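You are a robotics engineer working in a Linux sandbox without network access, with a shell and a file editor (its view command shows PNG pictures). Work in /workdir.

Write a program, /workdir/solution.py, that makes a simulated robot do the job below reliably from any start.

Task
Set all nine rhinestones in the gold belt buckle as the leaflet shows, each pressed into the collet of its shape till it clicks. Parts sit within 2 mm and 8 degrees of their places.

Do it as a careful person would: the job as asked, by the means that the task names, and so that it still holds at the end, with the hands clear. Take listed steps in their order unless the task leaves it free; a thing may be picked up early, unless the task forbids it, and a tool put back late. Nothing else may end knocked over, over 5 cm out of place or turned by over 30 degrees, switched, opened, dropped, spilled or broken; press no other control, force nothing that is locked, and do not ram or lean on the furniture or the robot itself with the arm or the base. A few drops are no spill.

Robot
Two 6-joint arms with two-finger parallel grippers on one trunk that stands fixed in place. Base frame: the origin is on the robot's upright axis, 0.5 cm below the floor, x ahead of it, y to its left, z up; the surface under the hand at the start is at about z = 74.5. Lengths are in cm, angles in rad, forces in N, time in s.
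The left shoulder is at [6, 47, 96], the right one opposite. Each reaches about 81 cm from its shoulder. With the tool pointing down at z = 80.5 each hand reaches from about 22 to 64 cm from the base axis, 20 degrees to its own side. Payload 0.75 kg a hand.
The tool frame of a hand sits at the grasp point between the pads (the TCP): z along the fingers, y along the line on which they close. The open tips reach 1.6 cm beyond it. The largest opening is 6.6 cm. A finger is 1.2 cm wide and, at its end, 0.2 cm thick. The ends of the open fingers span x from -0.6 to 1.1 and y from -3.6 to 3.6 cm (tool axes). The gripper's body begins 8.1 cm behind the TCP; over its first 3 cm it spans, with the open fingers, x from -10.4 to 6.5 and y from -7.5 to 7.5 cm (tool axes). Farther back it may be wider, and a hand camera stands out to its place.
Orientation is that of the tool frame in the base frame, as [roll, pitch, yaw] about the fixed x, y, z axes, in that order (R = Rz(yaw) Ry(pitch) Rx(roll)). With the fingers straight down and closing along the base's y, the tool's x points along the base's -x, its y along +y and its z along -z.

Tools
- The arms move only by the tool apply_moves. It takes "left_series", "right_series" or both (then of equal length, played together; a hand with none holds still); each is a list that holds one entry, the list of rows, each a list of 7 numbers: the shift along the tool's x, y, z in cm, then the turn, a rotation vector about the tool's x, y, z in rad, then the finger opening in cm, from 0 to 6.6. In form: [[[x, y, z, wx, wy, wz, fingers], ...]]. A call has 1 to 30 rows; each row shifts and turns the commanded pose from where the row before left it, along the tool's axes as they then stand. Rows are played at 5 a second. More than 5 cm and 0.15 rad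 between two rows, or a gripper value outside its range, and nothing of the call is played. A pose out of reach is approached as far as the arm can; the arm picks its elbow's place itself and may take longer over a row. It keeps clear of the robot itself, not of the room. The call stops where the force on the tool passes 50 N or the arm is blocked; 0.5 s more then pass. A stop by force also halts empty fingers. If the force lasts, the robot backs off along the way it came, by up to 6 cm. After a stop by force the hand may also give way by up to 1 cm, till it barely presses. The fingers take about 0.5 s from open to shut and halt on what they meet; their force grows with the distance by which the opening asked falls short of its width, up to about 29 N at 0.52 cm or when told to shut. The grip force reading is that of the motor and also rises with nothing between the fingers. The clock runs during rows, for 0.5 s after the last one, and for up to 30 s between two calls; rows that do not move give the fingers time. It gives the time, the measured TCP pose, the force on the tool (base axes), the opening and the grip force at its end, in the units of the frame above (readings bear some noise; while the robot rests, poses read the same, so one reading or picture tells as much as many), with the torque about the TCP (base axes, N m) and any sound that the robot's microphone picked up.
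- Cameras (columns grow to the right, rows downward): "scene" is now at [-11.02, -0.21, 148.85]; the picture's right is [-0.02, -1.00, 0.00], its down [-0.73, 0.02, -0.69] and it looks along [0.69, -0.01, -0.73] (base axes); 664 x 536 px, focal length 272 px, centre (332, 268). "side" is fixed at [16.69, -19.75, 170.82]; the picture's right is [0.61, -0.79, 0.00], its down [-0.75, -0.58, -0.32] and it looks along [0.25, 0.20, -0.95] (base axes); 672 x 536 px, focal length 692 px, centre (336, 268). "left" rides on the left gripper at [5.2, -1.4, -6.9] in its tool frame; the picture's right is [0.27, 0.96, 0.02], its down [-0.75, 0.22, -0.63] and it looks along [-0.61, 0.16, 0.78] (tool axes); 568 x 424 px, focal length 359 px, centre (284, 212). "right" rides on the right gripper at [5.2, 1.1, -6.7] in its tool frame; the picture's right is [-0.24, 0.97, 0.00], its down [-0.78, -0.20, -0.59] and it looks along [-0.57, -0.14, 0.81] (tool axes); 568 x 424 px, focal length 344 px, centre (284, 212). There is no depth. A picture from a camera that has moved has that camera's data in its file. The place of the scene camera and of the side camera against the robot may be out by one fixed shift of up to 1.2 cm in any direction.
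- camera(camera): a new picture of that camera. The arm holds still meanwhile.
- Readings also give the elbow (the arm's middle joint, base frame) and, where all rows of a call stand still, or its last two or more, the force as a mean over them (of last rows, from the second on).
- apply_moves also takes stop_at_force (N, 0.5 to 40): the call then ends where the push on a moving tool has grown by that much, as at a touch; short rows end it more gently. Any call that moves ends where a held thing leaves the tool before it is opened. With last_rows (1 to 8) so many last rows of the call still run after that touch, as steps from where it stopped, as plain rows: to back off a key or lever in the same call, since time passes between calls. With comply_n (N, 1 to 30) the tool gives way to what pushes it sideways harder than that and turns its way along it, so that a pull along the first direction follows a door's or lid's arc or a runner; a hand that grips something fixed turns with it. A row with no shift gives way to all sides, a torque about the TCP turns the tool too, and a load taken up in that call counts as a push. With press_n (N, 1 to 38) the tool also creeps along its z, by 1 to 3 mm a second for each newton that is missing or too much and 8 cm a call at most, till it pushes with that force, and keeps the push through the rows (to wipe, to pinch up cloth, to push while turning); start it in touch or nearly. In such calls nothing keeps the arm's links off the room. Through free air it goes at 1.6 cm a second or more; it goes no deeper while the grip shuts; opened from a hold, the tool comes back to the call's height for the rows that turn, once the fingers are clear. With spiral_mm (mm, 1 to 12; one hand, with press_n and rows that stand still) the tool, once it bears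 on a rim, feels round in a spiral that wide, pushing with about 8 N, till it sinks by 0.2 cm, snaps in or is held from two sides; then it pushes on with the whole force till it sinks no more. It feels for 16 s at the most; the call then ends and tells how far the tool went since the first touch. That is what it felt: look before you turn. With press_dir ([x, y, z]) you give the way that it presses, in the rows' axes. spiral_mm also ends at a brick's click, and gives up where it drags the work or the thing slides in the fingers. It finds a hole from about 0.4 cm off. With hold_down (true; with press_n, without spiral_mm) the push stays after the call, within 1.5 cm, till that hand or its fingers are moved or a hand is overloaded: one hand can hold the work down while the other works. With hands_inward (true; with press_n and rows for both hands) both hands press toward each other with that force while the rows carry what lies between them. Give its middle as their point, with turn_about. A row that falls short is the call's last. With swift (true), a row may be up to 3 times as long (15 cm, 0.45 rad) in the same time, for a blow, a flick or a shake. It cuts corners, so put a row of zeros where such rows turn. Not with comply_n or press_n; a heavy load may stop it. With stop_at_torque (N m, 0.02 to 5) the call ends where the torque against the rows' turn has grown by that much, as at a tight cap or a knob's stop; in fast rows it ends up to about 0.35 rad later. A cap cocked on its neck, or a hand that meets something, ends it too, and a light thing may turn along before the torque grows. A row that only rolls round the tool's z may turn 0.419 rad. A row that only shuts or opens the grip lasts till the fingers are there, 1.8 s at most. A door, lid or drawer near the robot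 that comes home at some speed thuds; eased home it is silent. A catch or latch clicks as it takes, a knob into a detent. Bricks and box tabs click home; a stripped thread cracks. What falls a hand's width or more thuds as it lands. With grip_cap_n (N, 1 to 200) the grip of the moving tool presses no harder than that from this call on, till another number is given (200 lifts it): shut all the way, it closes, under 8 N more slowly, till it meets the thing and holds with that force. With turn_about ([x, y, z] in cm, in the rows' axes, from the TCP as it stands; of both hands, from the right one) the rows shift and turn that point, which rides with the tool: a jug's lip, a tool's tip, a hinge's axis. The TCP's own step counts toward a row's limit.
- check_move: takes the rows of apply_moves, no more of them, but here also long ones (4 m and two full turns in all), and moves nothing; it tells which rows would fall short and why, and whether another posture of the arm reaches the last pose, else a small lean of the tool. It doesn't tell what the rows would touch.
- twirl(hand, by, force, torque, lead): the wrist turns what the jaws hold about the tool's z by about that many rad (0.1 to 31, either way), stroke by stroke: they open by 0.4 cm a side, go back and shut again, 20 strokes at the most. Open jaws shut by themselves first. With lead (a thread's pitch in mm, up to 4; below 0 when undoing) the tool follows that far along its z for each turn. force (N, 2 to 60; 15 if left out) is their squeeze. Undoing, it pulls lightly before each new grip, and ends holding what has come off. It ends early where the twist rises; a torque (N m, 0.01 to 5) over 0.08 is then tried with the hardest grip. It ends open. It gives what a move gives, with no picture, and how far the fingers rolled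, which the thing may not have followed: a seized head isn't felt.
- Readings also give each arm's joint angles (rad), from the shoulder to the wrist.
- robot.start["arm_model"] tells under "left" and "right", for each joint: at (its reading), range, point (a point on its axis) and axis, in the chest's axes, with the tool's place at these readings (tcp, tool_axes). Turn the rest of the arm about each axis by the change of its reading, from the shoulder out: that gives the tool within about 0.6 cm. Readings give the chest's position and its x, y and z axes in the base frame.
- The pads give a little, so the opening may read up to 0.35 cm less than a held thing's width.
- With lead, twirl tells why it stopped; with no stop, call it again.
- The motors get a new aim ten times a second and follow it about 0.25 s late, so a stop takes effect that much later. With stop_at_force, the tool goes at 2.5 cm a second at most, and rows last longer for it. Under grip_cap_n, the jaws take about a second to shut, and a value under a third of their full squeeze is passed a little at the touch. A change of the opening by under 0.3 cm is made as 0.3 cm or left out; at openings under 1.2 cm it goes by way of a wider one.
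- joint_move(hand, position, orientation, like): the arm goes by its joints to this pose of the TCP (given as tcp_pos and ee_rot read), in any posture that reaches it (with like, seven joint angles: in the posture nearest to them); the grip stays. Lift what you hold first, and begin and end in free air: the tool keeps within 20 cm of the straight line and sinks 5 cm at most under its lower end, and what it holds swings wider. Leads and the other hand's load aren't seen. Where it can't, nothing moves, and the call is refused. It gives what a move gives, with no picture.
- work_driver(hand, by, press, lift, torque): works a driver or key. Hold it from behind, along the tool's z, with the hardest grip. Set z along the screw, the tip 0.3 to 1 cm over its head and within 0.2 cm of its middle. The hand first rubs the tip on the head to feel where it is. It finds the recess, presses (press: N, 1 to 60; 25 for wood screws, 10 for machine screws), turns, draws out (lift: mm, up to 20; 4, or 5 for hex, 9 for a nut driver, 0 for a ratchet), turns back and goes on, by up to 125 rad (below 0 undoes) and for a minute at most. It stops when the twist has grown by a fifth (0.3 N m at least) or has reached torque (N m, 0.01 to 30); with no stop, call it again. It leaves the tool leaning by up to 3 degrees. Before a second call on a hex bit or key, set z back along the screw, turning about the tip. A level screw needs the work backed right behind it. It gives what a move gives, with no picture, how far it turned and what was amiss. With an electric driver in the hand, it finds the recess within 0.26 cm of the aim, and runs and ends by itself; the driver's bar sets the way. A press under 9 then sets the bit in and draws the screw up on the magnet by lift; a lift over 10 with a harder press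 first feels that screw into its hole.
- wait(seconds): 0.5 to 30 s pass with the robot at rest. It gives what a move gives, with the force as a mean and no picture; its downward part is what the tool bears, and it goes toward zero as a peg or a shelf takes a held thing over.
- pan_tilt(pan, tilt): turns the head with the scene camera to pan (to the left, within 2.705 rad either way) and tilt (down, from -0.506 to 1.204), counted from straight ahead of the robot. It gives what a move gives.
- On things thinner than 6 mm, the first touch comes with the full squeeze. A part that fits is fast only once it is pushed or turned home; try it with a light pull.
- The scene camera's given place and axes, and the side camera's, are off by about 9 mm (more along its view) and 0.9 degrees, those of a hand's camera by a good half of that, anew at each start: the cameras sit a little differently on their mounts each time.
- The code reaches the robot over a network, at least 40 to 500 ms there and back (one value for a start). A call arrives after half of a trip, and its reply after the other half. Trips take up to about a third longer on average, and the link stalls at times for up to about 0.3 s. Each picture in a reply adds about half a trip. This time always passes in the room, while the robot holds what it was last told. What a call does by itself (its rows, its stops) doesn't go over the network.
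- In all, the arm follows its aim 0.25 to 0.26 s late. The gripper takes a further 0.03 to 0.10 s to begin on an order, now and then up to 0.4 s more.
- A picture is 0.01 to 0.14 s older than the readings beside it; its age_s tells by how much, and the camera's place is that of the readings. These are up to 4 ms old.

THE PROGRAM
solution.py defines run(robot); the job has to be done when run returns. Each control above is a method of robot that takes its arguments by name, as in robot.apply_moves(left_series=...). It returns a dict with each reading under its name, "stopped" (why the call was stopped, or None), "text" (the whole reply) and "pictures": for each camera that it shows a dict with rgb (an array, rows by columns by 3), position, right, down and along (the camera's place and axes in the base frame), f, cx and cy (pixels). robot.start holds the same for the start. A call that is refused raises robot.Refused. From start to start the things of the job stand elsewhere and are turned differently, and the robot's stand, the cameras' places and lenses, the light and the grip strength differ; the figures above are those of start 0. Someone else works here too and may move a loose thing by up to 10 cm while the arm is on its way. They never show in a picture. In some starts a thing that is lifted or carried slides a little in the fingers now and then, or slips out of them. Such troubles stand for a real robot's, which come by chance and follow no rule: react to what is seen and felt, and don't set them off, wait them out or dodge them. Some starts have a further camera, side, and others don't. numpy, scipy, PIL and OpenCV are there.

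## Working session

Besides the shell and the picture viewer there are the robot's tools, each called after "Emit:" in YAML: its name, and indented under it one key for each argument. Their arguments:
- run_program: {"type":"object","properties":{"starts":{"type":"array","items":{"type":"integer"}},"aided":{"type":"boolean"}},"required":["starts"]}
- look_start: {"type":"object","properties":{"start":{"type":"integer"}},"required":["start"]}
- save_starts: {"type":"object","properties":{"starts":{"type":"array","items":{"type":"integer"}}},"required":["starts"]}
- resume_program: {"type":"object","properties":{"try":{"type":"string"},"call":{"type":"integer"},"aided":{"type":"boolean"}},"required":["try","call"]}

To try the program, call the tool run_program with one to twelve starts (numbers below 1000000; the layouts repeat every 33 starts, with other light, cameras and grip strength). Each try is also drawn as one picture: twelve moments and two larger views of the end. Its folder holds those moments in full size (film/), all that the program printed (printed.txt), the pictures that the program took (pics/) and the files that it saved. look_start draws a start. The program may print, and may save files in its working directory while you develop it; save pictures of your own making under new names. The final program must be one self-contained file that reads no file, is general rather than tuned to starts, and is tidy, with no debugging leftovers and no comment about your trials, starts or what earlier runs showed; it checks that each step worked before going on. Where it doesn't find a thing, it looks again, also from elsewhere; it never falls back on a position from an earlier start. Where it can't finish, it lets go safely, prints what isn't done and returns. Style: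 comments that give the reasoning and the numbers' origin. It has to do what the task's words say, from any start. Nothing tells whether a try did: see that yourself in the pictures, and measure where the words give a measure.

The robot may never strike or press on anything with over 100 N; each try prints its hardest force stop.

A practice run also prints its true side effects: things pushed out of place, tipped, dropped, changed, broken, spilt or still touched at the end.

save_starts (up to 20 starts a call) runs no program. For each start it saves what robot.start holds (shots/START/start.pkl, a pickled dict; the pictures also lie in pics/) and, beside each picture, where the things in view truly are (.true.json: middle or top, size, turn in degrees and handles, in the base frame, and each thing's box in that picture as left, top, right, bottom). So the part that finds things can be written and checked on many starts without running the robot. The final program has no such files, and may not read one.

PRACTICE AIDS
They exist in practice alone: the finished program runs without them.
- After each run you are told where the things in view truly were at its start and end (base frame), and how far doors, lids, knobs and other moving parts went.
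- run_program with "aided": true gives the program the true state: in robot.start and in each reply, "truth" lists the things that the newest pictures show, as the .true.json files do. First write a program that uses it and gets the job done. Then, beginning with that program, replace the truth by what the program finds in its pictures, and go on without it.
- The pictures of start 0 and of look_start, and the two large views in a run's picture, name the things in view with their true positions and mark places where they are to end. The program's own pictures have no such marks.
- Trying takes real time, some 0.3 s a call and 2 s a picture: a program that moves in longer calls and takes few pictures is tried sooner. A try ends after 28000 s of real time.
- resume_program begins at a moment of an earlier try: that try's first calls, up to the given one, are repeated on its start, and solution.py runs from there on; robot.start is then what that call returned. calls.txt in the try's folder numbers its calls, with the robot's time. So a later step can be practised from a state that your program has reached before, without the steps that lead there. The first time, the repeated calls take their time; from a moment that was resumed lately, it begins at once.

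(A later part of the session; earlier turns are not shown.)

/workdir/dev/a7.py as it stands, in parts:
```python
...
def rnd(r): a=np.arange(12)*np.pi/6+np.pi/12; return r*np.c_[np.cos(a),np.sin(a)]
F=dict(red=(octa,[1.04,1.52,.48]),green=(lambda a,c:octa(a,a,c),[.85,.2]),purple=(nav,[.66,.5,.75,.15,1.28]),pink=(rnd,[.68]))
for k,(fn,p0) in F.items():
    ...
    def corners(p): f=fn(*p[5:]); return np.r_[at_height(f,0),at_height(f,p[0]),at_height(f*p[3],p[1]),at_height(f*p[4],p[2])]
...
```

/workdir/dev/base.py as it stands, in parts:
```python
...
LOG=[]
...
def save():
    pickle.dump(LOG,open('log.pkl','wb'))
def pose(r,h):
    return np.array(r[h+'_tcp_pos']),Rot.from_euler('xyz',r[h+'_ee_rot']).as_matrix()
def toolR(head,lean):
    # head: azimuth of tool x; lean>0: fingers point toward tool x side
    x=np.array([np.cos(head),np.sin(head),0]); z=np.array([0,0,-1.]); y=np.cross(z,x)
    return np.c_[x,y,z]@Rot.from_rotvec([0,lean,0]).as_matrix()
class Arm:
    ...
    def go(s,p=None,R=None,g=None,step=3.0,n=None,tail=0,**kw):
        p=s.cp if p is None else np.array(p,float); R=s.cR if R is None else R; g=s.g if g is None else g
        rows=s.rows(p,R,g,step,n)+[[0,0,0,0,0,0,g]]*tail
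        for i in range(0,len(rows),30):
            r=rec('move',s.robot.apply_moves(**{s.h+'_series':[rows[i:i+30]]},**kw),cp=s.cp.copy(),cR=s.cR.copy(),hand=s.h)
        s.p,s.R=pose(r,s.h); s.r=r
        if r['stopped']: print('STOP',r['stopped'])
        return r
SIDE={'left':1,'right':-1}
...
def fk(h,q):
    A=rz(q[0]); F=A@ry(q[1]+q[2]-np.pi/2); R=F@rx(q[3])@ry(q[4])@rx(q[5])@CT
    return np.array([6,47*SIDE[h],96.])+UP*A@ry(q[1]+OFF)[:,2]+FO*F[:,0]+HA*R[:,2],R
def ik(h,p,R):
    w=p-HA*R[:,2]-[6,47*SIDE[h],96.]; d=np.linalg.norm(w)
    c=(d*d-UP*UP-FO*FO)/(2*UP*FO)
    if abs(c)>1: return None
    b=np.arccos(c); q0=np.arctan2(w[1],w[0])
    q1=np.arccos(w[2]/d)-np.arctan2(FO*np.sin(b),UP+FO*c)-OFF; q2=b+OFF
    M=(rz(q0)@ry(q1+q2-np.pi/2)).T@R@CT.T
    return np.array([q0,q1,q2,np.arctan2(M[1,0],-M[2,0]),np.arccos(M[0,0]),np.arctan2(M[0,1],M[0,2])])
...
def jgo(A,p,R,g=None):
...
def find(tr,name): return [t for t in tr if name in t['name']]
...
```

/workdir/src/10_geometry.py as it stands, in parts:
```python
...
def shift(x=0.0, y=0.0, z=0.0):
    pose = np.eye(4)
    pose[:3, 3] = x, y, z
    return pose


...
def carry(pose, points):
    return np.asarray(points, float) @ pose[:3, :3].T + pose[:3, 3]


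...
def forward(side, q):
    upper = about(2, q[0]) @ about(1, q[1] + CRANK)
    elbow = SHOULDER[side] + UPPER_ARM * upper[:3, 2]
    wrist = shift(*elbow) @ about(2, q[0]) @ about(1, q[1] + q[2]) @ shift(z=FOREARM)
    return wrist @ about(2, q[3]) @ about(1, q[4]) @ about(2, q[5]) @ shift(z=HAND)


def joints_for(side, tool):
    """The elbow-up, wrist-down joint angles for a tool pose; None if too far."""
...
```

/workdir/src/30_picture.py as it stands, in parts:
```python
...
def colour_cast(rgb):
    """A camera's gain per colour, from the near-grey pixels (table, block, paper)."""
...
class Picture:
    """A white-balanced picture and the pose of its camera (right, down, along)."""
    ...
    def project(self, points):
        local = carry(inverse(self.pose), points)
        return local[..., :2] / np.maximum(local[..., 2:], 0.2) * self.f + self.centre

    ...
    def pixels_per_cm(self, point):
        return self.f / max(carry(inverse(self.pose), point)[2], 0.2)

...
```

View /workdir/start0/pics/000_scene.png

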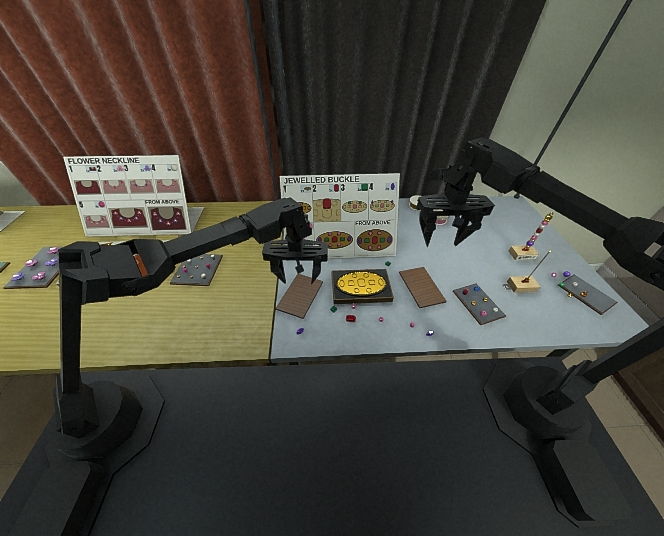

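```bash
cd /workdir && ls runs/005_start6 runs/005_start6/pics | head -30; cat dev/a8.py dev/survey.py; cat shots/0/pics/000_scene.true.json | head -c 2500
```

```text
runs/005_start6:
calls.txt
film
film.png
log.pkl
pics
printed.txt
solution.py

runs/005_start6/pics:
000_left.json
000_left.png
000_right.json
000_right.png
000_scene.json
000_scene.png
000_side.json
000_side.png
005_scene.json
005_scene.png
012_left.json
012_left.png
015_left.json
015_left.png
019_left.json
019_left.png
023_left.json
023_left.png
027_left.json
027_left.png
import pickle
for f in ('10_geometry','30_picture'): exec(open(f'src/{f}.py').read())
out=[]
for run in ('005_start6','005_start9','003_start1'):
    L=pickle.load(open(f'runs/{run}/log.pkl','rb'))
    tr={t['name']:t for r in L for t in r.get('truth',[])}; t=tr['leaflet']; b=tr['gold belt buckle']; print(t)
    d=[r for r in L if r['call']=='cam' and 'scene' in r['pictures']][0]['pictures']['scene']; P=Picture(d,colour_cast(d['rgb']))
    g=P.plan(P.gold(),shift(*b['centre']),(10,11),.1); m=cv2.moments(cv2.morphologyEx(g,cv2.MORPH_CLOSE,disc(6))); off=np.array([m['m10']/m['m00']*.1-10,m['m01']/m['m00']*.1-11,0]); print(off); P.pose[:3,3]-=off
    s=t['size'][0]/42
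    Fm=shift(*t['centre'][:2],t['foot_top_z'][0])@about(2,np.radians(t['yaw']))@shift(y=-t['size'][1]/2)@about(0,np.radians(70))@np.diag([s,s,s,1])@shift(y=14)
    im=P.plan(P.rgb,Fm,(24,18),1/12)[::-1].clip(0,255).astype(np.uint8).copy()
    for a in range(0,577,24):
        for c in range(0,433,24): cv2.drawMarker(im,(a,c),(255,0,0) if a!=288 and c!=384 else (0,0,255),0,2)
    out.append(im)
cv2.imwrite('dev/m.png',np.hstack(out)[:,:,::-1])
import pickle, json, glob, numpy as np, cv2, os
for s in range(1,20):
    st=pickle.load(open(f'shots/{s}/start.pkl','rb'))
    th={}
    for f in glob.glob(f'shots/{s}/pics/*.true.json'):
        for t in json.load(open(f))['things']:
            th[(t['name'],tuple(t.get('centre',t.get('top',[]))))]=t
    print('start',s,'side' in st['pictures'],st['left_tcp_pos'],st['right_tcp_pos'],'f',st['pictures']['scene']['f'])
    o=[];oth=[]
    for k,t in sorted(th.items()):
        c=t.get('centre')
        if 'rhinestone' in t['name']:
            o.append(f"{t['name'].split()[1][:2]}({c[0]:.0f},{c[1]:.0f},{t['foot_top_z'][0]})"+(f"TILT{t['tilt']}" if t['tilt'] else ''))
            if 'red' in t['name']: rs=t['size']
        elif 'buckle' in t['name']: print('   buckle',c,t['size'],t['yaw'],t['foot_top_z'])
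        elif t['name']!='stone board': oth.append(f"{t['name']}({c[0]:.0f},{c[1]:.0f})")
    print('   ',len(o),rs,' '.join(o)); 
    if oth: print('    other:',' '.join(oth[:6]))cat: shots/0/pics/000_scene.true.json: No such file or directory
```

```bash
cd /workdir && cat > dev/a9.py <<'EOF'
import pickle
for f in ('10_geometry','30_picture','50_stonefit'): exec(open(f'src/{f}.py').read())
np.set_printoptions(precision=3,suppress=True,linewidth=200)
from types import SimpleNamespace as NS
KS=dict(red=NS(colour=(355,14,.36),saturation=(.64,2)),green=NS(colour=(145,45,.22),saturation=(.4,2)),purple=NS(colour=(270,28,.28),saturation=(.42,2)),pink=NS(colour=(335,24,.22),saturation=(.33,.66)))
CAL=pickle.load(open('dev/cal.pkl','rb')); tiles={k:[] for k in KS}
for run,size in (('005_start6',16.2),('005_start9',16.5)):
    for r in pickle.load(open(f'runs/{run}/log.pkl','rb')):
        if 'rhine' not in r.get('tag',''): continue
        h=r['hand']; x,mt,mR=CAL[run,h]; d=r['pictures'][h]; P=Picture(d,colour_cast(d['rgb']))
        T=shift(*r['p']);T[:3,:3]=r['R']; M=shift(*mt);M[:3,:3]=mR; P.pose=forward(h,joints_for(h,T)+x[:6])@M
        for t in r['truth']:
            if 'rhine' not in t['name'] or np.linalg.norm(t['centre']-P.pose[:3,3])>19: continue
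            k=t['name'].split()[1]; uv=P.project(t['centre'])
            if not (190<uv[0]<380 and 50<uv[1]<300): continue
            w=int(P.pixels_per_cm(t['centre'])*(2.2 if k=='red' else 1.7))
            A=np.array([[2*w/190,0,uv[0]-w],[0,2*w/190,uv[1]-w]])
            im=cv2.warpAffine(np.asarray(d['rgb']),A,(190,190),flags=cv2.INTER_CUBIC|cv2.WARP_INVERSE_MAP)
            tiles[k].append(im)
rows=[]
for k,v in tiles.items():
    print(k,len(v)); idx=np.linspace(0,len(v)-1,8).astype(int); rows.append(np.hstack([v[i] for i in idx]))
    if k=='pink': idx=np.linspace(1,len(v)-2,8).astype(int); rows.append(np.hstack([v[i] for i in idx]))
cv2.imwrite('dev/m.png',np.vstack(rows)[:,:,::-1])
EOF
rm -f dev/m.png; python3 dev/a9.py
```

```text
red 7
green 11
purple 15
pink 11
```

View /workdir/dev/m.png

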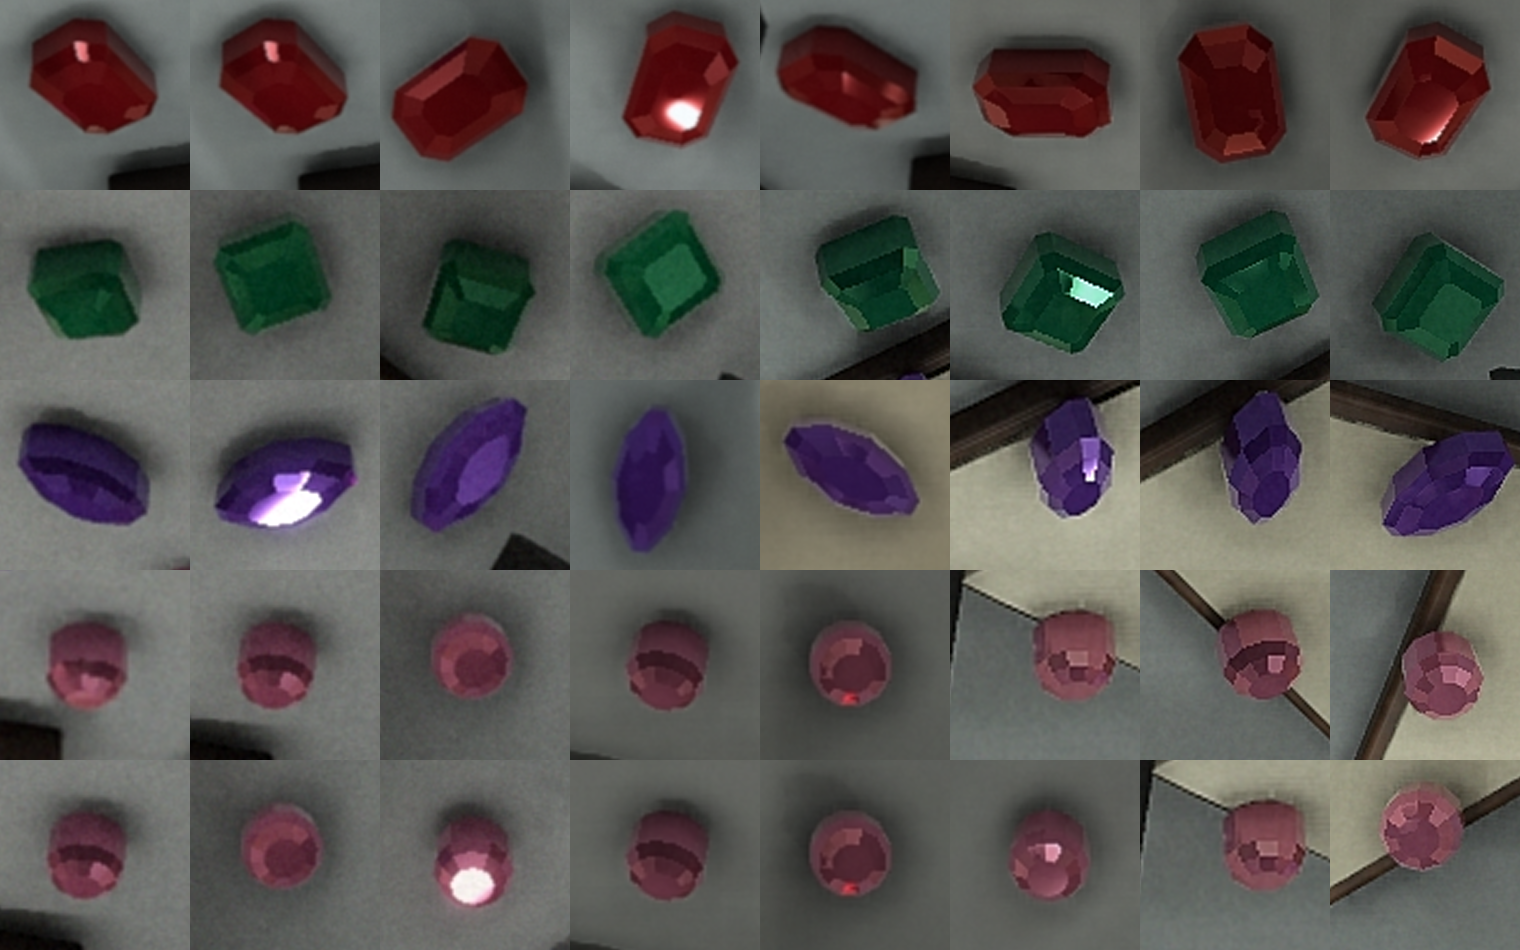

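```bash
cd /workdir && cat >> dev/a7.py <<'EOF'
        for pic,o in s[:2]:
            uv=pic.project(carry(P,[0,0,.6])); w=pic.pixels_per_cm(P[:3,3])*(2.2 if k=='red' else 1.6); N=300; sc=N/(2*w)
            A=np.array([[1/sc,0,uv[0]-w],[0,1/sc,uv[1]-w]])
            im=cv2.warpAffine(pic.rgb.clip(0,255).astype(np.uint8),A,(N,N),flags=cv2.INTER_CUBIC|cv2.WARP_INVERSE_MAP)
            hull=cv2.convexHull(((pic.project(carry(P,corners(z.x[:n])*key[5]))-uv+w)*sc*16).astype(np.int32))
            cv2.polylines(im,[hull],True,(0,255,255),1,cv2.LINE_AA,4)
            for q in (o-uv+w)*sc: cv2.circle(im,tuple(int(v*16) for v in q),20,(255,255,0),-1,cv2.LINE_AA,4)
            TL.setdefault(k,[]).append(im)
cv2.imwrite('dev/m.png',np.vstack([np.hstack((v*2)[:5]) for v in TL.values()])[:,:,::-1])
EOF
sed -i 's/^F=dict(red/TL={}\nF=dict(red/' dev/a7.py; rm -f dev/m.png; time python3 dev/a7.py
```

```text
red 2 [0.772 0.898 1.103 0.818 0.526 1.019 1.453 0.461] misfit 0.7415698004795049
    right 4 [67, 72, 69, 68] [-0.409 -0.024  0.088] yaw 0.5 tilt 0.5 mis 0.78
    left 3 [67, 72, 61] [0.045 0.017 0.122] yaw -0.8 tilt 1.0 mis 0.70
green 3 [0.758 0.941 1.127 0.884 0.55  0.821 0.17 ] misfit 0.8480803356079338
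    left 3 [62, 62, 55] [ 0.258 -0.141  0.188] yaw 0.8 tilt 6.6 mis 0.78
    left 2 [67, 59] [ 0.157 -0.109  0.098] yaw -0.6 tilt 3.3 mis 1.17
    right 6 [62, 66, 59, 72, 59, 52] [0.108 0.406 0.08 ] yaw 0.3 tilt 0.9 mis 0.77
purple 4 [0.744 0.96  1.142 0.878 0.542 0.626 0.457 0.737 0.135 1.264] misfit 0.6779199600152651
    left 5 [67, 63, 63, 71, 65] [ 0.163 -0.131  0.118] yaw -1.8 tilt 2.9 mis 0.61
    right 3 [68, 72, 61] [-0.296 -0.036  0.077] yaw 0.9 tilt 1.4 mis 0.58
    left 2 [72, 62] [ 0.09  -0.068  0.025] yaw 1.7 tilt 8.0 mis 0.58
    right 5 [66, 63, 64, 71, 65] [0.056 0.495 0.028] yaw 0.4 tilt 5.6 mis 0.71
pink 3 [0.715 0.897 1.157 0.912 0.5   0.689] misfit 0.5850406790422853
    left 4 [72, 68, 67, 55] [ 0.102 -0.14   0.142] yaw 1.7 tilt 1.8 mis 0.50
    left 3 [69, 64, 66] [0.087 0.035 0.106] yaw -1.0 tilt 3.0 mis 0.49
    right 4 [64, 62, 72, 67] [0.145 0.472 0.029] yaw -3.2 tilt 9.0 mis 0.71
real	0m3.018s
user	0m4.301s
sys	0m0.392s
```

View /workdir/dev/m.png

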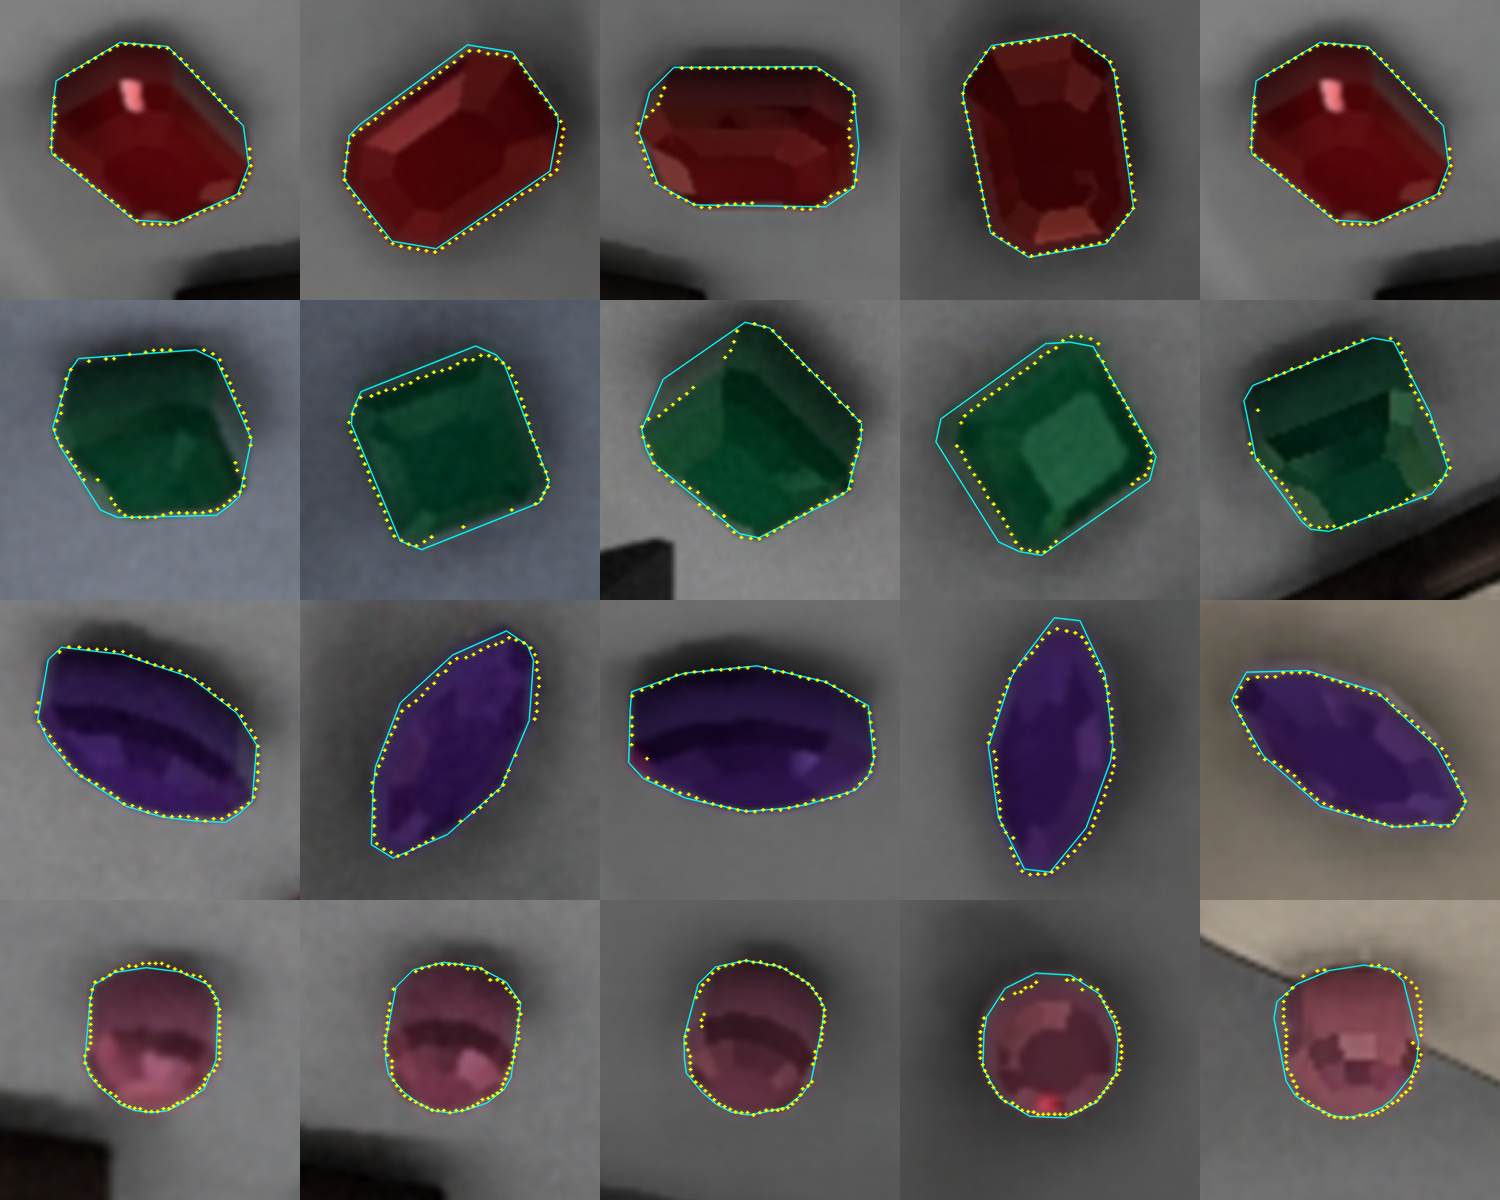

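```bash
cd /workdir && cat > dev/a10.py <<'EOF'
import pickle
exec(open('src/10_geometry.py').read())
np.set_printoptions(precision=3,suppress=True,linewidth=200)
def jac(h,q):
    T=forward(h,q); J=np.zeros((6,6))
    for i in range(6):
        d=np.zeros(6); d[i]=1e-5; U=forward(h,q+d)
        J[:3,i]=(U[:3,3]-T[:3,3])/1e-5/100; J[3:,i]=Rotation.from_matrix(U[:3,:3]@T[:3,:3].T).as_rotvec()/1e-5
    return J
for run in ('006_start6','007_start6','008_start9'):
    L=pickle.load(open(f'runs/{run}/log.pkl','rb'))
    X=[];Y=[]
    for r in L:
        if r['call']!='move': continue
        h=r['hand']; T=shift(*r[h+'_tcp_pos']); T[:3,:3]=Rotation.from_euler('xyz',r[h+'_ee_rot']).as_matrix()
        C=shift(*r['cp']); C[:3,:3]=r['cR']; q=joints_for(h,T); qc=joints_for(h,C)
        if q is None or qc is None: continue
        F=r.get(h+'_mean force',r[h+'_contact_force'])
        X.append(qc-q); Y.append(jac(h,q).T@np.r_[F,r[h+'_wrist_torque']])
    X=np.array(X)[3:];Y=np.array(Y)[3:]; dX=np.diff(X,axis=0); dY=np.diff(Y,axis=0)
    print(run,len(X),'K',(dX*dY).sum(0)/(dX*dX).sum(0),'corr',[round(np.corrcoef(dX[:,i],dY[:,i])[0,1],2) for i in range(6)],'tau sd',Y.std(0),'lag sd',X.std(0))
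print(L[5]['text'])
EOF
python3 dev/a10.py; tail -32 solution.py; cat runs/008_start9/printed.txt | head -60 | cut -c1-200
```

```text
def run(robot):
    try: main(robot)
    finally: save()
def play(A,qs,tag):
    rows=[]
    for q in qs: rows+=A.rows(*fk(A.h,q),A.g,step=4.9)
    r=A.robot.apply_moves(**{A.h+'_series':[rows]}); q=ik(A.h,*pose(r,A.h)); A.r=r; A.p,A.R=pose(r,A.h)
    LOG.append(dict(tag=tag,h=A.h,qc=np.array(qs[-1]),q=q,p=A.p,j=r[A.h+'_joint angles'],F=r[A.h+'_contact_force'],t=r['t'])); return q
def main(robot):
    rec('start',robot.start)
    rng=np.random.default_rng(1)
    arms={h:Arm(robot,h) for h in SIDE}
    for h,A in arms.items(): A.go([30,42*SIDE[h],105])
    A=arms['left']; p=np.array([45,2,84.]); R=toolR(-np.pi/2,.35); jgo(A,p,R); q0=ik('left',p,R)
    for js in ([0,2,5],[1,3,4]):
        e=np.zeros(6); e[js]=1
        for k in list(range(0,25))+list(range(25,-30,-1))+list(range(-30,15)): play(A,[q0+e*k*.001]*3,f'ramp{js[0]}')
    sg=np.array([1,1,-1,1,1,1])
    for n in (1,3,8):
        for i in range(12):
            q=q0+rng.normal(0,.008,6)
            play(A,[q-sg*.03]*2+[q-sg*.03*(1-(k+1)/n) for k in range(n)]+[q]*2,f'run{n}')
    for v in ([.8,.8,2.5],[0,0,2.5]):
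      for n in (3,8):
        for i in range(12):
            pp=p+[*rng.normal(0,.15,2),0]
            play(A,[ik('left',pp+np.array(v)*np.clip(1-(k+1)/n,0,1),R) for k in range(-3,n+2)],f'down{n}_{v[0]}')
    W=np.array([.010,.018,.015,.016,.015,.016])
    for n in (8,16):
        for i in range(12):
            q=q0+rng.normal(0,.008,6)
            play(A,[q+W*1.3*(-1)**k*(1-k/n) for k in range(n+1)]+[q],f'dither{n}')Traceback (most recent call last):
  File "/workdir/dev/a10.py", line 14, in <module>
    if r['call']!='move': continue
       ~^^^^^^^^
KeyError: 'call'
```

```bash
cd /workdir && sed -i "s/('006_start6','007_start6','008_start9')/('005_start6','005_start9','004_start6')/" dev/a10.py && python3 dev/a10.py; cat >> dev/a10.py <<'EOF'
L=pickle.load(open('runs/008_start9/log.pkl','rb'))
X=np.array([r['qc']-r['q'] for r in L]); A=np.array([np.linalg.inv(jac('left',r['q']).T)[:3]*(r['qc']-r['q']) for r in L]); F=np.array([r['F'] for r in L])
A=A-A.mean(0);F=F-F.mean(0)
k,res,_,_=np.linalg.lstsq(A.reshape(-1,6)[:,:5],F.ravel(),rcond=None); print(k,(res/F.size)**.5,F.std(0))
for tag in ('ramp0','ramp1'):
    print(tag)
    q0=[r for r in L if r['tag']==tag][0]['qc']
    for r in [r for r in L if r['tag']==tag][::4]: print(((r['qc']-q0)*1000).round(0),((r['q']-q0)*1000).round(0))
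EOF
python3 dev/a10.py | tail -70
```

```text
005_start6 183 K [ -2.083  -5.197 -10.964  -0.238  -3.087  -0.102] corr [np.float64(-0.13), np.float64(-0.18), np.float64(-0.25), np.float64(-0.04), np.float64(-0.09), np.float64(-0.17)] tau sd [0.32  0.687 1.201 0.098 0.916 0.043] lag sd [0.019 0.025 0.027 0.016 0.022 0.059]
005_start9 170 K [ -0.953  -5.305 -22.663  -0.558  -3.953  -0.081] corr [np.float64(-0.09), np.float64(-0.21), np.float64(-0.42), np.float64(-0.09), np.float64(-0.12), np.float64(-0.16)] tau sd [0.299 0.58  1.108 0.105 0.775 0.046] lag sd [0.023 0.026 0.018 0.016 0.02  0.071]
004_start6 0 K [nan nan nan nan nan nan] corr [np.float64(nan), np.float64(nan), np.float64(nan), np.float64(nan), np.float64(nan), np.float64(nan)] tau sd [nan nan nan nan nan nan] lag sd [nan nan nan nan nan nan]
005_start6 183 K [ -2.083  -5.197 -10.964  -0.238  -3.087  -0.102] corr [np.float64(-0.13), np.float64(-0.18), np.float64(-0.25), np.float64(-0.04), np.float64(-0.09), np.float64(-0.17)] tau sd [0.32  0.687 1.201 0.098 0.916 0.043] lag sd [0.019 0.025 0.027 0.016 0.022 0.059]
005_start9 170 K [ -0.953  -5.305 -22.663  -0.558  -3.953  -0.081] corr [np.float64(-0.09), np.float64(-0.21), np.float64(-0.42), np.float64(-0.09), np.float64(-0.12), np.float64(-0.16)] tau sd [0.299 0.58  1.108 0.105 0.775 0.046] lag sd [0.023 0.026 0.018 0.016 0.02  0.071]
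004_start6 0 K [nan nan nan nan nan nan] corr [np.float64(nan), np.float64(nan), np.float64(nan), np.float64(nan), np.float64(nan), np.float64(nan)] tau sd [nan nan nan nan nan nan] lag sd [nan nan nan nan nan nan]/workdir/dev/a10.py:21: RuntimeWarning: invalid value encountered in divide
  print(run,len(X),'K',(dX*dY).sum(0)/(dX*dX).sum(0),'corr',[round(np.corrcoef(dX[:,i],dY[:,i])[0,1],2) for i in range(6)],'tau sd',Y.std(0),'lag sd',X.std(0))
numpy/lib/_function_base_impl.py:571: RuntimeWarning: Mean of empty slice.
  avg = a.mean(axis, **keepdims_kw)
numpy/_core/_methods.py:136: RuntimeWarning: invalid value encountered in divide
  ret = um.true_divide(
numpy/lib/_function_base_impl.py:3057: RuntimeWarning: Degrees of freedom <= 0 for slice
  c = cov(x, y, rowvar, dtype=dtype)
numpy/lib/_function_base_impl.py:2914: RuntimeWarning: divide by zero encountered in divide
  c *= np.true_divide(1, fact)
numpy/lib/_function_base_impl.py:2914: RuntimeWarning: invalid value encountered in multiply
  c *= np.true_divide(1, fact)
numpy/_core/_methods.py:222: RuntimeWarning: Degrees of freedom <= 0 for slice
  ret = _var(a, axis=axis, dtype=dtype, out=out, ddof=ddof,
numpy/_core/_methods.py:180: RuntimeWarning: invalid value encountered in divide
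  arrmean = um.true_divide(arrmean, div, out=arrmean,
numpy/_core/_methods.py:211: RuntimeWarning: invalid value encountered in divide
  ret = um.true_divide(
Traceback (most recent call last):
  File "/workdir/dev/a10.py", line 22, in <module>
    print(L[5]['text'])
          ~^^^
IndexError: list index out of range
/workdir/dev/a10.py:21: RuntimeWarning: invalid value encountered in divide
  print(run,len(X),'K',(dX*dY).sum(0)/(dX*dX).sum(0),'corr',[round(np.corrcoef(dX[:,i],dY[:,i])[0,1],2) for i in range(6)],'tau sd',Y.std(0),'lag sd',X.std(0))
numpy/lib/_function_base_impl.py:571: RuntimeWarning: Mean of empty slice.
  avg = a.mean(axis, **keepdims_kw)
numpy/_core/_methods.py:136: RuntimeWarning: invalid value encountered in divide
  ret = um.true_divide(
numpy/lib/_function_base_impl.py:3057: RuntimeWarning: Degrees of freedom <= 0 for slice
  c = cov(x, y, rowvar, dtype=dtype)
numpy/lib/_function_base_impl.py:2914: RuntimeWarning: divide by zero encountered in divide
  c *= np.true_divide(1, fact)
numpy/lib/_function_base_impl.py:2914: RuntimeWarning: invalid value encountered in multiply
  c *= np.true_divide(1, fact)
numpy/_core/_methods.py:222: RuntimeWarning: Degrees of freedom <= 0 for slice
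  ret = _var(a, axis=axis, dtype=dtype, out=out, ddof=ddof,
numpy/_core/_methods.py:180: RuntimeWarning: invalid value encountered in divide
  arrmean = um.true_divide(arrmean, div, out=arrmean,
numpy/_core/_methods.py:211: RuntimeWarning: invalid value encountered in divide
  ret = um.true_divide(
Traceback (most recent call last):
  File "/workdir/dev/a10.py", line 22, in <module>
    print(L[5]['text'])
          ~^^^
IndexError: list index out of range
```

```bash
cd /workdir && cat dev/base.py > solution.py && cat >> solution.py <<'EOF'

def run(robot):
    try: main(robot)
    finally: save()
def note(A,r,tag):
    h=A.h; A.r=r; A.p,A.R=pose(r,h)
    LOG.append(dict(tag=tag,h=h,qc=ik(h,A.cp,A.cR),q=ik(h,A.p,A.R),p=A.p,cp=A.cp.copy(),F=np.array(r.get(h+'_mean force',r[h+'_contact_force'])),M=r[h+'_wrist_torque'],t=r['t'],text=r['text'],stopped=r['stopped'],keys=list(r)))
    return LOG[-1]
def play(A,qs,tag,**kw):
    rows=[]
    for q in qs: rows+=A.rows(*fk(A.h,q),A.g,step=4.9)
    return note(A,A.robot.apply_moves(**{A.h+'_series':[rows]},**kw),tag)
def main(robot):
    arms={h:Arm(robot,h) for h in SIDE}
    for h,A in arms.items(): A.go([30,42*SIDE[h],105])
    b=find(robot.start['truth'],'buckle')[0]; print(b)
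    c=np.array(b['centre']); h='left' if c[1]>0 else 'right'; A=arms[h]
    R=toolR(0,.6); p=c+[0,0,5]; print(h,ik(h,p,R)); jgo(A,p,R,0.0)
    LOG.clear()
    for k in range(40):
        l=play(A,[ik(h,p-[0,0,.3*k],R)]*3,'down')
        if l['F'][2]>30 or l['stopped']: break
    q0=l['qc']
    for j in range(6):
        for d in (.015,.03,0,-.015,-.03,0):
            e=np.zeros(6); e[j]=d*(.4 if j in(1,2) else 1); play(A,[q0+e]*3,f'j{j}')
    for k in range(k,-1,-2): play(A,[ik(h,p-[0,0,.3*k],R)]*3,'up')
    def still(n,tag,**kw): return note(A,robot.apply_moves(**{h+'_series':[[[0,0,0,0,0,0,0.]]*n]},**kw),tag)
    def sync(tag):
        r=robot.joint_move(hand=h,position=[float(v) for v in p],orientation=[float(v) for v in Rot.from_matrix(R).as_euler('xyz')],like=A.r[h+'_joint angles']); A.cp,A.cR=p.copy(),R.copy(); note(A,r,tag); still(3,'still')
        play(A,[ik(h,p+[0,0,2],R)]*3,'up2'); play(A,[ik(h,p,R)]*3,'back')
    sync('sync')
    dn=[float(v) for v in R.T@[0,0,-1]]
    for f in (10,30):
        play(A,[ik(h,p-[0,0,2.5],R)]*3,'near')
        still(15,'press',press_n=f,press_dir=dn); still(3,'still')
        play(A,[ik(h,p,R)]*3,'raised'); sync('sync')
    play(A,[ik(h,p-[0,0,.3*k],R) for k in range(28)],'touch',stop_at_force=10); still(3,'still')
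    A.go(A.cp+[0,0,3],tail=2); LOG.pop(); note(A,A.r,'raised'); sync('sync')
EOF
```

```text
(no output)
```

Emit:
run_program:
  starts: [6]
  aided: true

```text
start 6: the program ran to its end; ended at 170 s after 111 calls; force stops 0; side effects: none; picture: runs/009_start6/film.png
truly, at the start (base frame, cm): oblong red rhinestone middle [38.9, -11.8, 74.1], turned 120.0 degrees; square green rhinestone middle [39.6, -1.1, 74.1], turned -134.0 degrees; square green rhinestone middle [46.0, 24.7, 74.1], turned 33.0 degrees; pointed purple rhinestone middle [35.5, -6.2, 74.1], turned -13.0 degrees; pointed purple rhinestone middle [34.0, 3.6, 74.1], turned -20.0 degrees; round pink rhinestone middle [58.8, -8.9, 74.1], turned 1.0 degrees; round pink rhinestone middle [50.3, -16.7, 75.0], turned 101.0 degrees; round pink rhinestone middle [37.7, 6.8, 74.1], turned 9.0 degrees; round pink rhinestone middle [57.1, 6.3, 74.1], turned -98.0 degrees; stone board middle [46.5, 16.7, 73.9], turned -87.0 degrees; gold belt buckle middle [48.8, -1.3, 76.2], turned -84.0 degrees; stone board middle [50.0, -21.6, 73.9], turned -85.0 degrees; leaflet middle [71.3, 4.5, 86.4], turned -78.0 degrees; red barrel bead middle [46.2, -36.6, 75.5], turned -34.0 degrees; gold spacer bead middle [43.5, -40.6, 74.8], turned -34.0 degrees; faceted pink bead middle [40.9, -44.5, 75.2], turned -34.0 degrees
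truly, at the end (base frame, cm): oblong red rhinestone middle [38.9, -11.8, 74.1], turned 120.0 degrees; square green rhinestone middle [39.6, -1.1, 74.1], turned -134.0 degrees; square green rhinestone middle [46.0, 24.7, 74.1], turned 33.0 degrees; pointed purple rhinestone middle [35.5, -6.2, 74.1], turned -13.0 degrees; pointed purple rhinestone middle [34.0, 3.6, 74.1], turned -20.0 degrees; round pink rhinestone middle [58.8, -8.9, 74.1], turned 1.0 degrees; round pink rhinestone middle [50.3, -16.7, 75.0], turned 101.0 degrees; round pink rhinestone middle [37.7, 6.8, 74.1], turned 9.0 degrees; round pink rhinestone middle [57.1, 6.3, 74.1], turned -98.0 degrees; gold belt buckle middle [48.7, -1.4, 76.2], turned -84.0 degrees; stone board middle [50.0, -21.6, 73.9], turned -85.0 degrees; stone board middle [46.5, 16.7, 73.9], turned -87.0 degrees; leaflet middle [71.3, 4.5, 86.4], turned -78.0 degrees; bead board middle [45.6, -41.9, 73.9], turned -34.0 degrees; pearl board middle [51.7, 63.9, 74.4], turned -80.0 degrees; cream pearl stud middle [57.0, 60.3, 75.7], turned -80.0 degrees
{'name': 'gold belt buckle', 'centre': [48.8, -1.3, 76.2], 'size': [16.2, 9.8, 0.7], 'yaw': -84.0, 'tilt': 0, 'foot_top_z': [75.8, 76.5]}
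right [ 0.967  0.937  1.018 -0.625  0.919 -1.854]
```

```bash
cd /workdir && cat > dev/a10.py <<'EOF'
import pickle
exec(open('src/10_geometry.py').read())
np.set_printoptions(precision=2,suppress=True,linewidth=200)
def jac(h,q):
    T=forward(h,q); J=np.zeros((6,6))
    for i in range(6):
        d=np.zeros(6); d[i]=1e-5; U=forward(h,q+d)
        J[:3,i]=(U[:3,3]-T[:3,3])/1e-5/100; J[3:,i]=Rotation.from_matrix(U[:3,:3]@T[:3,:3].T).as_rotvec()/1e-5
    return J
L=pickle.load(open('runs/009_start6/log.pkl','rb'))
X=[];Y=[]
for i,r in enumerate(L):
    tau=-jac(r['h'],r['q']).T@np.r_[r['F'],r['M']]
    if r['tag'][0] in 'dj' or r['tag']=='up': X.append(r['qc']-r['q']);Y.append(tau)
    if r['tag'][0]!='j' and (r['tag']!='down' or i%2==0) and r['tag']!='up': print(r['tag'],r['p'],r['cp']-r['p'],((r['qc']-r['q'])*1000).round().astype(int),r['F'].round().astype(int))
X=np.array(X);Y=np.array(Y)
for j in range(6): k=np.polyfit(X[:,j],Y[:,j],1); print(j,k,np.corrcoef(X[:,j],Y[:,j])[0,1])
for tag in('press','touch','sync'): print([r for r in L if r['tag']==tag][-1]['text'][:420]); print()
EOF
python3 dev/a10.py
```

```text
down [48.86 -1.53 81.33] [-0.06  0.23 -0.13] [  3   6  -7  -3  -1 -11] [-1 -2  1]
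down [48.86 -1.52 80.85] [-0.06  0.22 -0.25] [ 3  8 -6 -4 -3 -2] [-2 -4  1]
down [48.93 -1.46 80.14] [-0.13  0.16 -0.14] [ 4  3  1 -5 -4  4] [-2 -4  1]
down [48.93 -1.42 79.63] [-0.13  0.12 -0.23] [ 4  5 -2 -3 -1  2] [-2 -4  1]
down [48.95 -1.41 79.12] [-0.15  0.11 -0.32] [ 3  6  1 -5 -4  3] [-2 -3  1]
down [48.94 -1.44 78.27] [-0.15  0.14 -0.07] [ 4  0  5 -7 -6  7] [-3 -5  2]
down [48.96 -1.36 77.97] [-0.16  0.06 -0.37] [ 3  4  5 -6 -8  3] [-3 -4  3]
down [49.08 -1.33 77.9 ] [-0.28  0.03 -0.9 ] [ 2 13  2  2 -9  1] [-5 -6  7]
down [49.2  -1.25 77.87] [-0.4  -0.05 -1.47] [  2  22   2   5 -12   2] [-7 -8 11]
down [49.44 -1.01 77.88] [-0.64 -0.29 -2.08] [  3  25  16   2 -19   9] [-8 -8 15]
down [49.5  -0.92 77.83] [-0.7  -0.38 -2.63] [  1  34  14   9 -23   6] [-10 -10  19]
down [49.69 -0.73 77.82] [-0.89 -0.57 -3.22] [  2  40  22   8 -27  10] [-12 -12  23]
down [49.82 -0.6  77.82] [-1.02 -0.7  -3.82] [  1  48  23  12 -30   6] [-12 -12  25]
down [49.92 -0.46 77.82] [-1.13 -0.84 -4.42] [  1  59  20  14 -30   7] [-14 -14  28]
down [50.11 -0.29 77.79] [-1.31 -1.01 -4.99] [  0  64  27  16 -35   8] [-15 -16  32]
sync [48.74 -1.94 79.42] [0.06 0.64 1.78] [  5 -30   3  -2  -6  -1] [ 3  4 -1]
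still [48.72 -1.95 79.39] [0.08 0.65 1.81] [  5 -29   0  -2  -4  -1] [ 3  3 -1]
up2 [48.49 -2.23 80.27] [0.31 0.93 2.93] [  4 -43  -9  -1  -3  -6] [ 1  2 -2]
back [48.76 -1.79 80.28] [0.04 0.49 0.92] [  5 -13   0 -10  -7   6] [ 0 -1  1]
near [48.78 -1.78 77.93] [0.02 0.48 0.77] [  5 -11   0  -8  -7   4] [0 0 2]
press [48.88 -1.59 77.85] [-0.08  0.29  0.85] [  1 -16   0  14   3 -14] [-5 -5 10]
still [48.88 -1.59 77.85] [-0.08  0.29  0.85] [  1 -16   0  14   3 -14] [-5 -5 12]
raised [48.51 -1.92 77.93] [0.29 0.62 3.27] [  1 -54  -3  11  14 -23] [3 4 0]
sync [48.38 -2.05 78.44] [0.42 0.75 2.76] [  1 -43  -4   0  -2  -7] [ 2  2 -2]
still [48.38 -2.05 78.44] [0.42 0.75 2.76] [  1 -43  -2  -3  -4  -4] [ 2  3 -2]
up2 [48.32 -2.15 80.17] [0.48 0.85 3.03] [  1 -42 -14   1   1  -9] [ 1  1 -2]
back [48.61 -1.63 80.32] [0.19 0.33 0.88] [  1 -12  -3  -6  -5   0] [0 0 1]
near [48.62 -1.6  77.99] [0.18 0.3  0.71] [ 1 -8 -5 -6 -1  4] [1 1 1]
press [48.8  -1.41 77.82] [-0.    0.11  0.88] [ -5 -20   3  31   1 -34] [-18 -18  26]
still [48.8  -1.41 77.82] [-0.    0.11  0.88] [ -5 -20   3  31   1 -34] [-23 -23  32]
raised [48.76 -1.44 77.87] [0.04 0.14 3.33] [ -3 -60  -4  43  42 -53] [-1 -1 11]
sync [48.28 -1.86 78.51] [0.52 0.56 2.69] [ -2 -42  -3   0   0  -6] [ 2  6 -2]
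still [48.26 -1.88 78.54] [0.54 0.58 2.66] [ -2 -42  -1  -3  -5  -5] [ 3  4 -2]
up2 [48.17 -2.   80.22] [0.63 0.7  2.98] [ -2 -40 -15   0   2  -9] [ 1  2 -2]
back [48.47 -1.47 80.36] [0.33 0.17 0.84] [ -2 -10  -6  -4  -1  -1] [1 1 1]
touch [48.51 -1.51 77.89] [ 0.3   0.21 -4.79] [ -4 104 -34 -40 -71  64] [0 1 4]
still [48.48 -1.55 77.9 ] [ 0.33  0.25 -4.8 ] [ -3 105 -36 -45 -71  73] [1 2 3]
raised [48.19 -1.86 80.01] [ 0.61  0.56 -3.91] [ -3  86 -23 -48 -82  68] [ 4  5 -2]
sync [48.27 -1.64 80.08] [0.53 0.34 1.12] [ -4  -8 -18   0   1  -3] [-2 -3  2]
still [48.27 -1.64 80.09] [0.53 0.34 1.11] [ -4  -8 -18  -1   1  -3] [-2 -3  1]
up2 [48.07 -1.94 80.27] [0.73 0.64 2.93] [ -3 -39 -15  -2   0  -1] [ 0  0 -2]
back [48.31 -1.52 80.12] [0.49 0.22 1.08] [ -3 -13  -6  -9  -5  13] [-3 -4  1]
0 [65.59 -0.16] 0.6519355633935189
1 [221.22   2.62] 0.9412828447295222
2 [172.65  -0.72] 0.9348522312082708
3 [61.65  0.39] 0.9719405418546317
4 [82.45  0.36] 0.8274565170870594
5 [ 6.5  -0.01] 0.6005277035835763
t: 151.1
left_tcp_pos: [30.09, 41.75, 104.91]
left_ee_rot: [3.138, -0.012, 3.138]
left_contact_force: [2.4, -0.4, 0.7]
left_mean force: [2.5, -1.09, 1.13]
left_wrist_torque: [0.01, -0.01, 0.03]
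left_opening: 6.61
left_gripper_force: 0.0
left_joint angles: [0.218, -0.361, 0.0, 1.976, -0.002, 1.541, 0.213]
left_elbow: [1.1, 48.1, 126.21]
right_tcp_pos: [48.8, -1.41, 77.82]
right_ee_rot: [3.129, -0.614, -0.002]
right_co

t: 162.3
left_tcp_pos: [30.09, 41.75, 104.91]
left_ee_rot: [3.138, -0.012, 3.138]
left_contact_force: [-0.3, -0.2, -0.3]
left_wrist_torque: [0.0, 0.01, 0.03]
left_opening: 6.61
left_gripper_force: 0.1
left_joint angles: [0.218, -0.361, 0.0, 1.976, -0.002, 1.543, 0.213]
left_elbow: [1.1, 48.1, 126.21]
right_tcp_pos: [48.51, -1.51, 77.89]
right_ee_rot: [3.122, -0.595, 0.01]
right_contact_force: [0.2, 1.0, 3.7]
right_wr

t: 166.1
left_tcp_pos: [30.09, 41.75, 104.91]
left_ee_rot: [3.138, -0.012, 3.138]
left_contact_force: [-0.6, -0.2, 0.0]
left_wrist_torque: [0.04, -0.03, 0.03]
left_opening: 6.61
left_gripper_force: 0.0
left_joint angles: [0.218, -0.361, 0.0, 1.976, -0.002, 1.543, 0.213]
left_elbow: [1.1, 48.1, 126.21]
right_tcp_pos: [48.27, -1.64, 80.08]
right_ee_rot: [3.119, -0.585, 0.014]
right_contact_force: [-1.5, -3.0, 1.6]
righ
```

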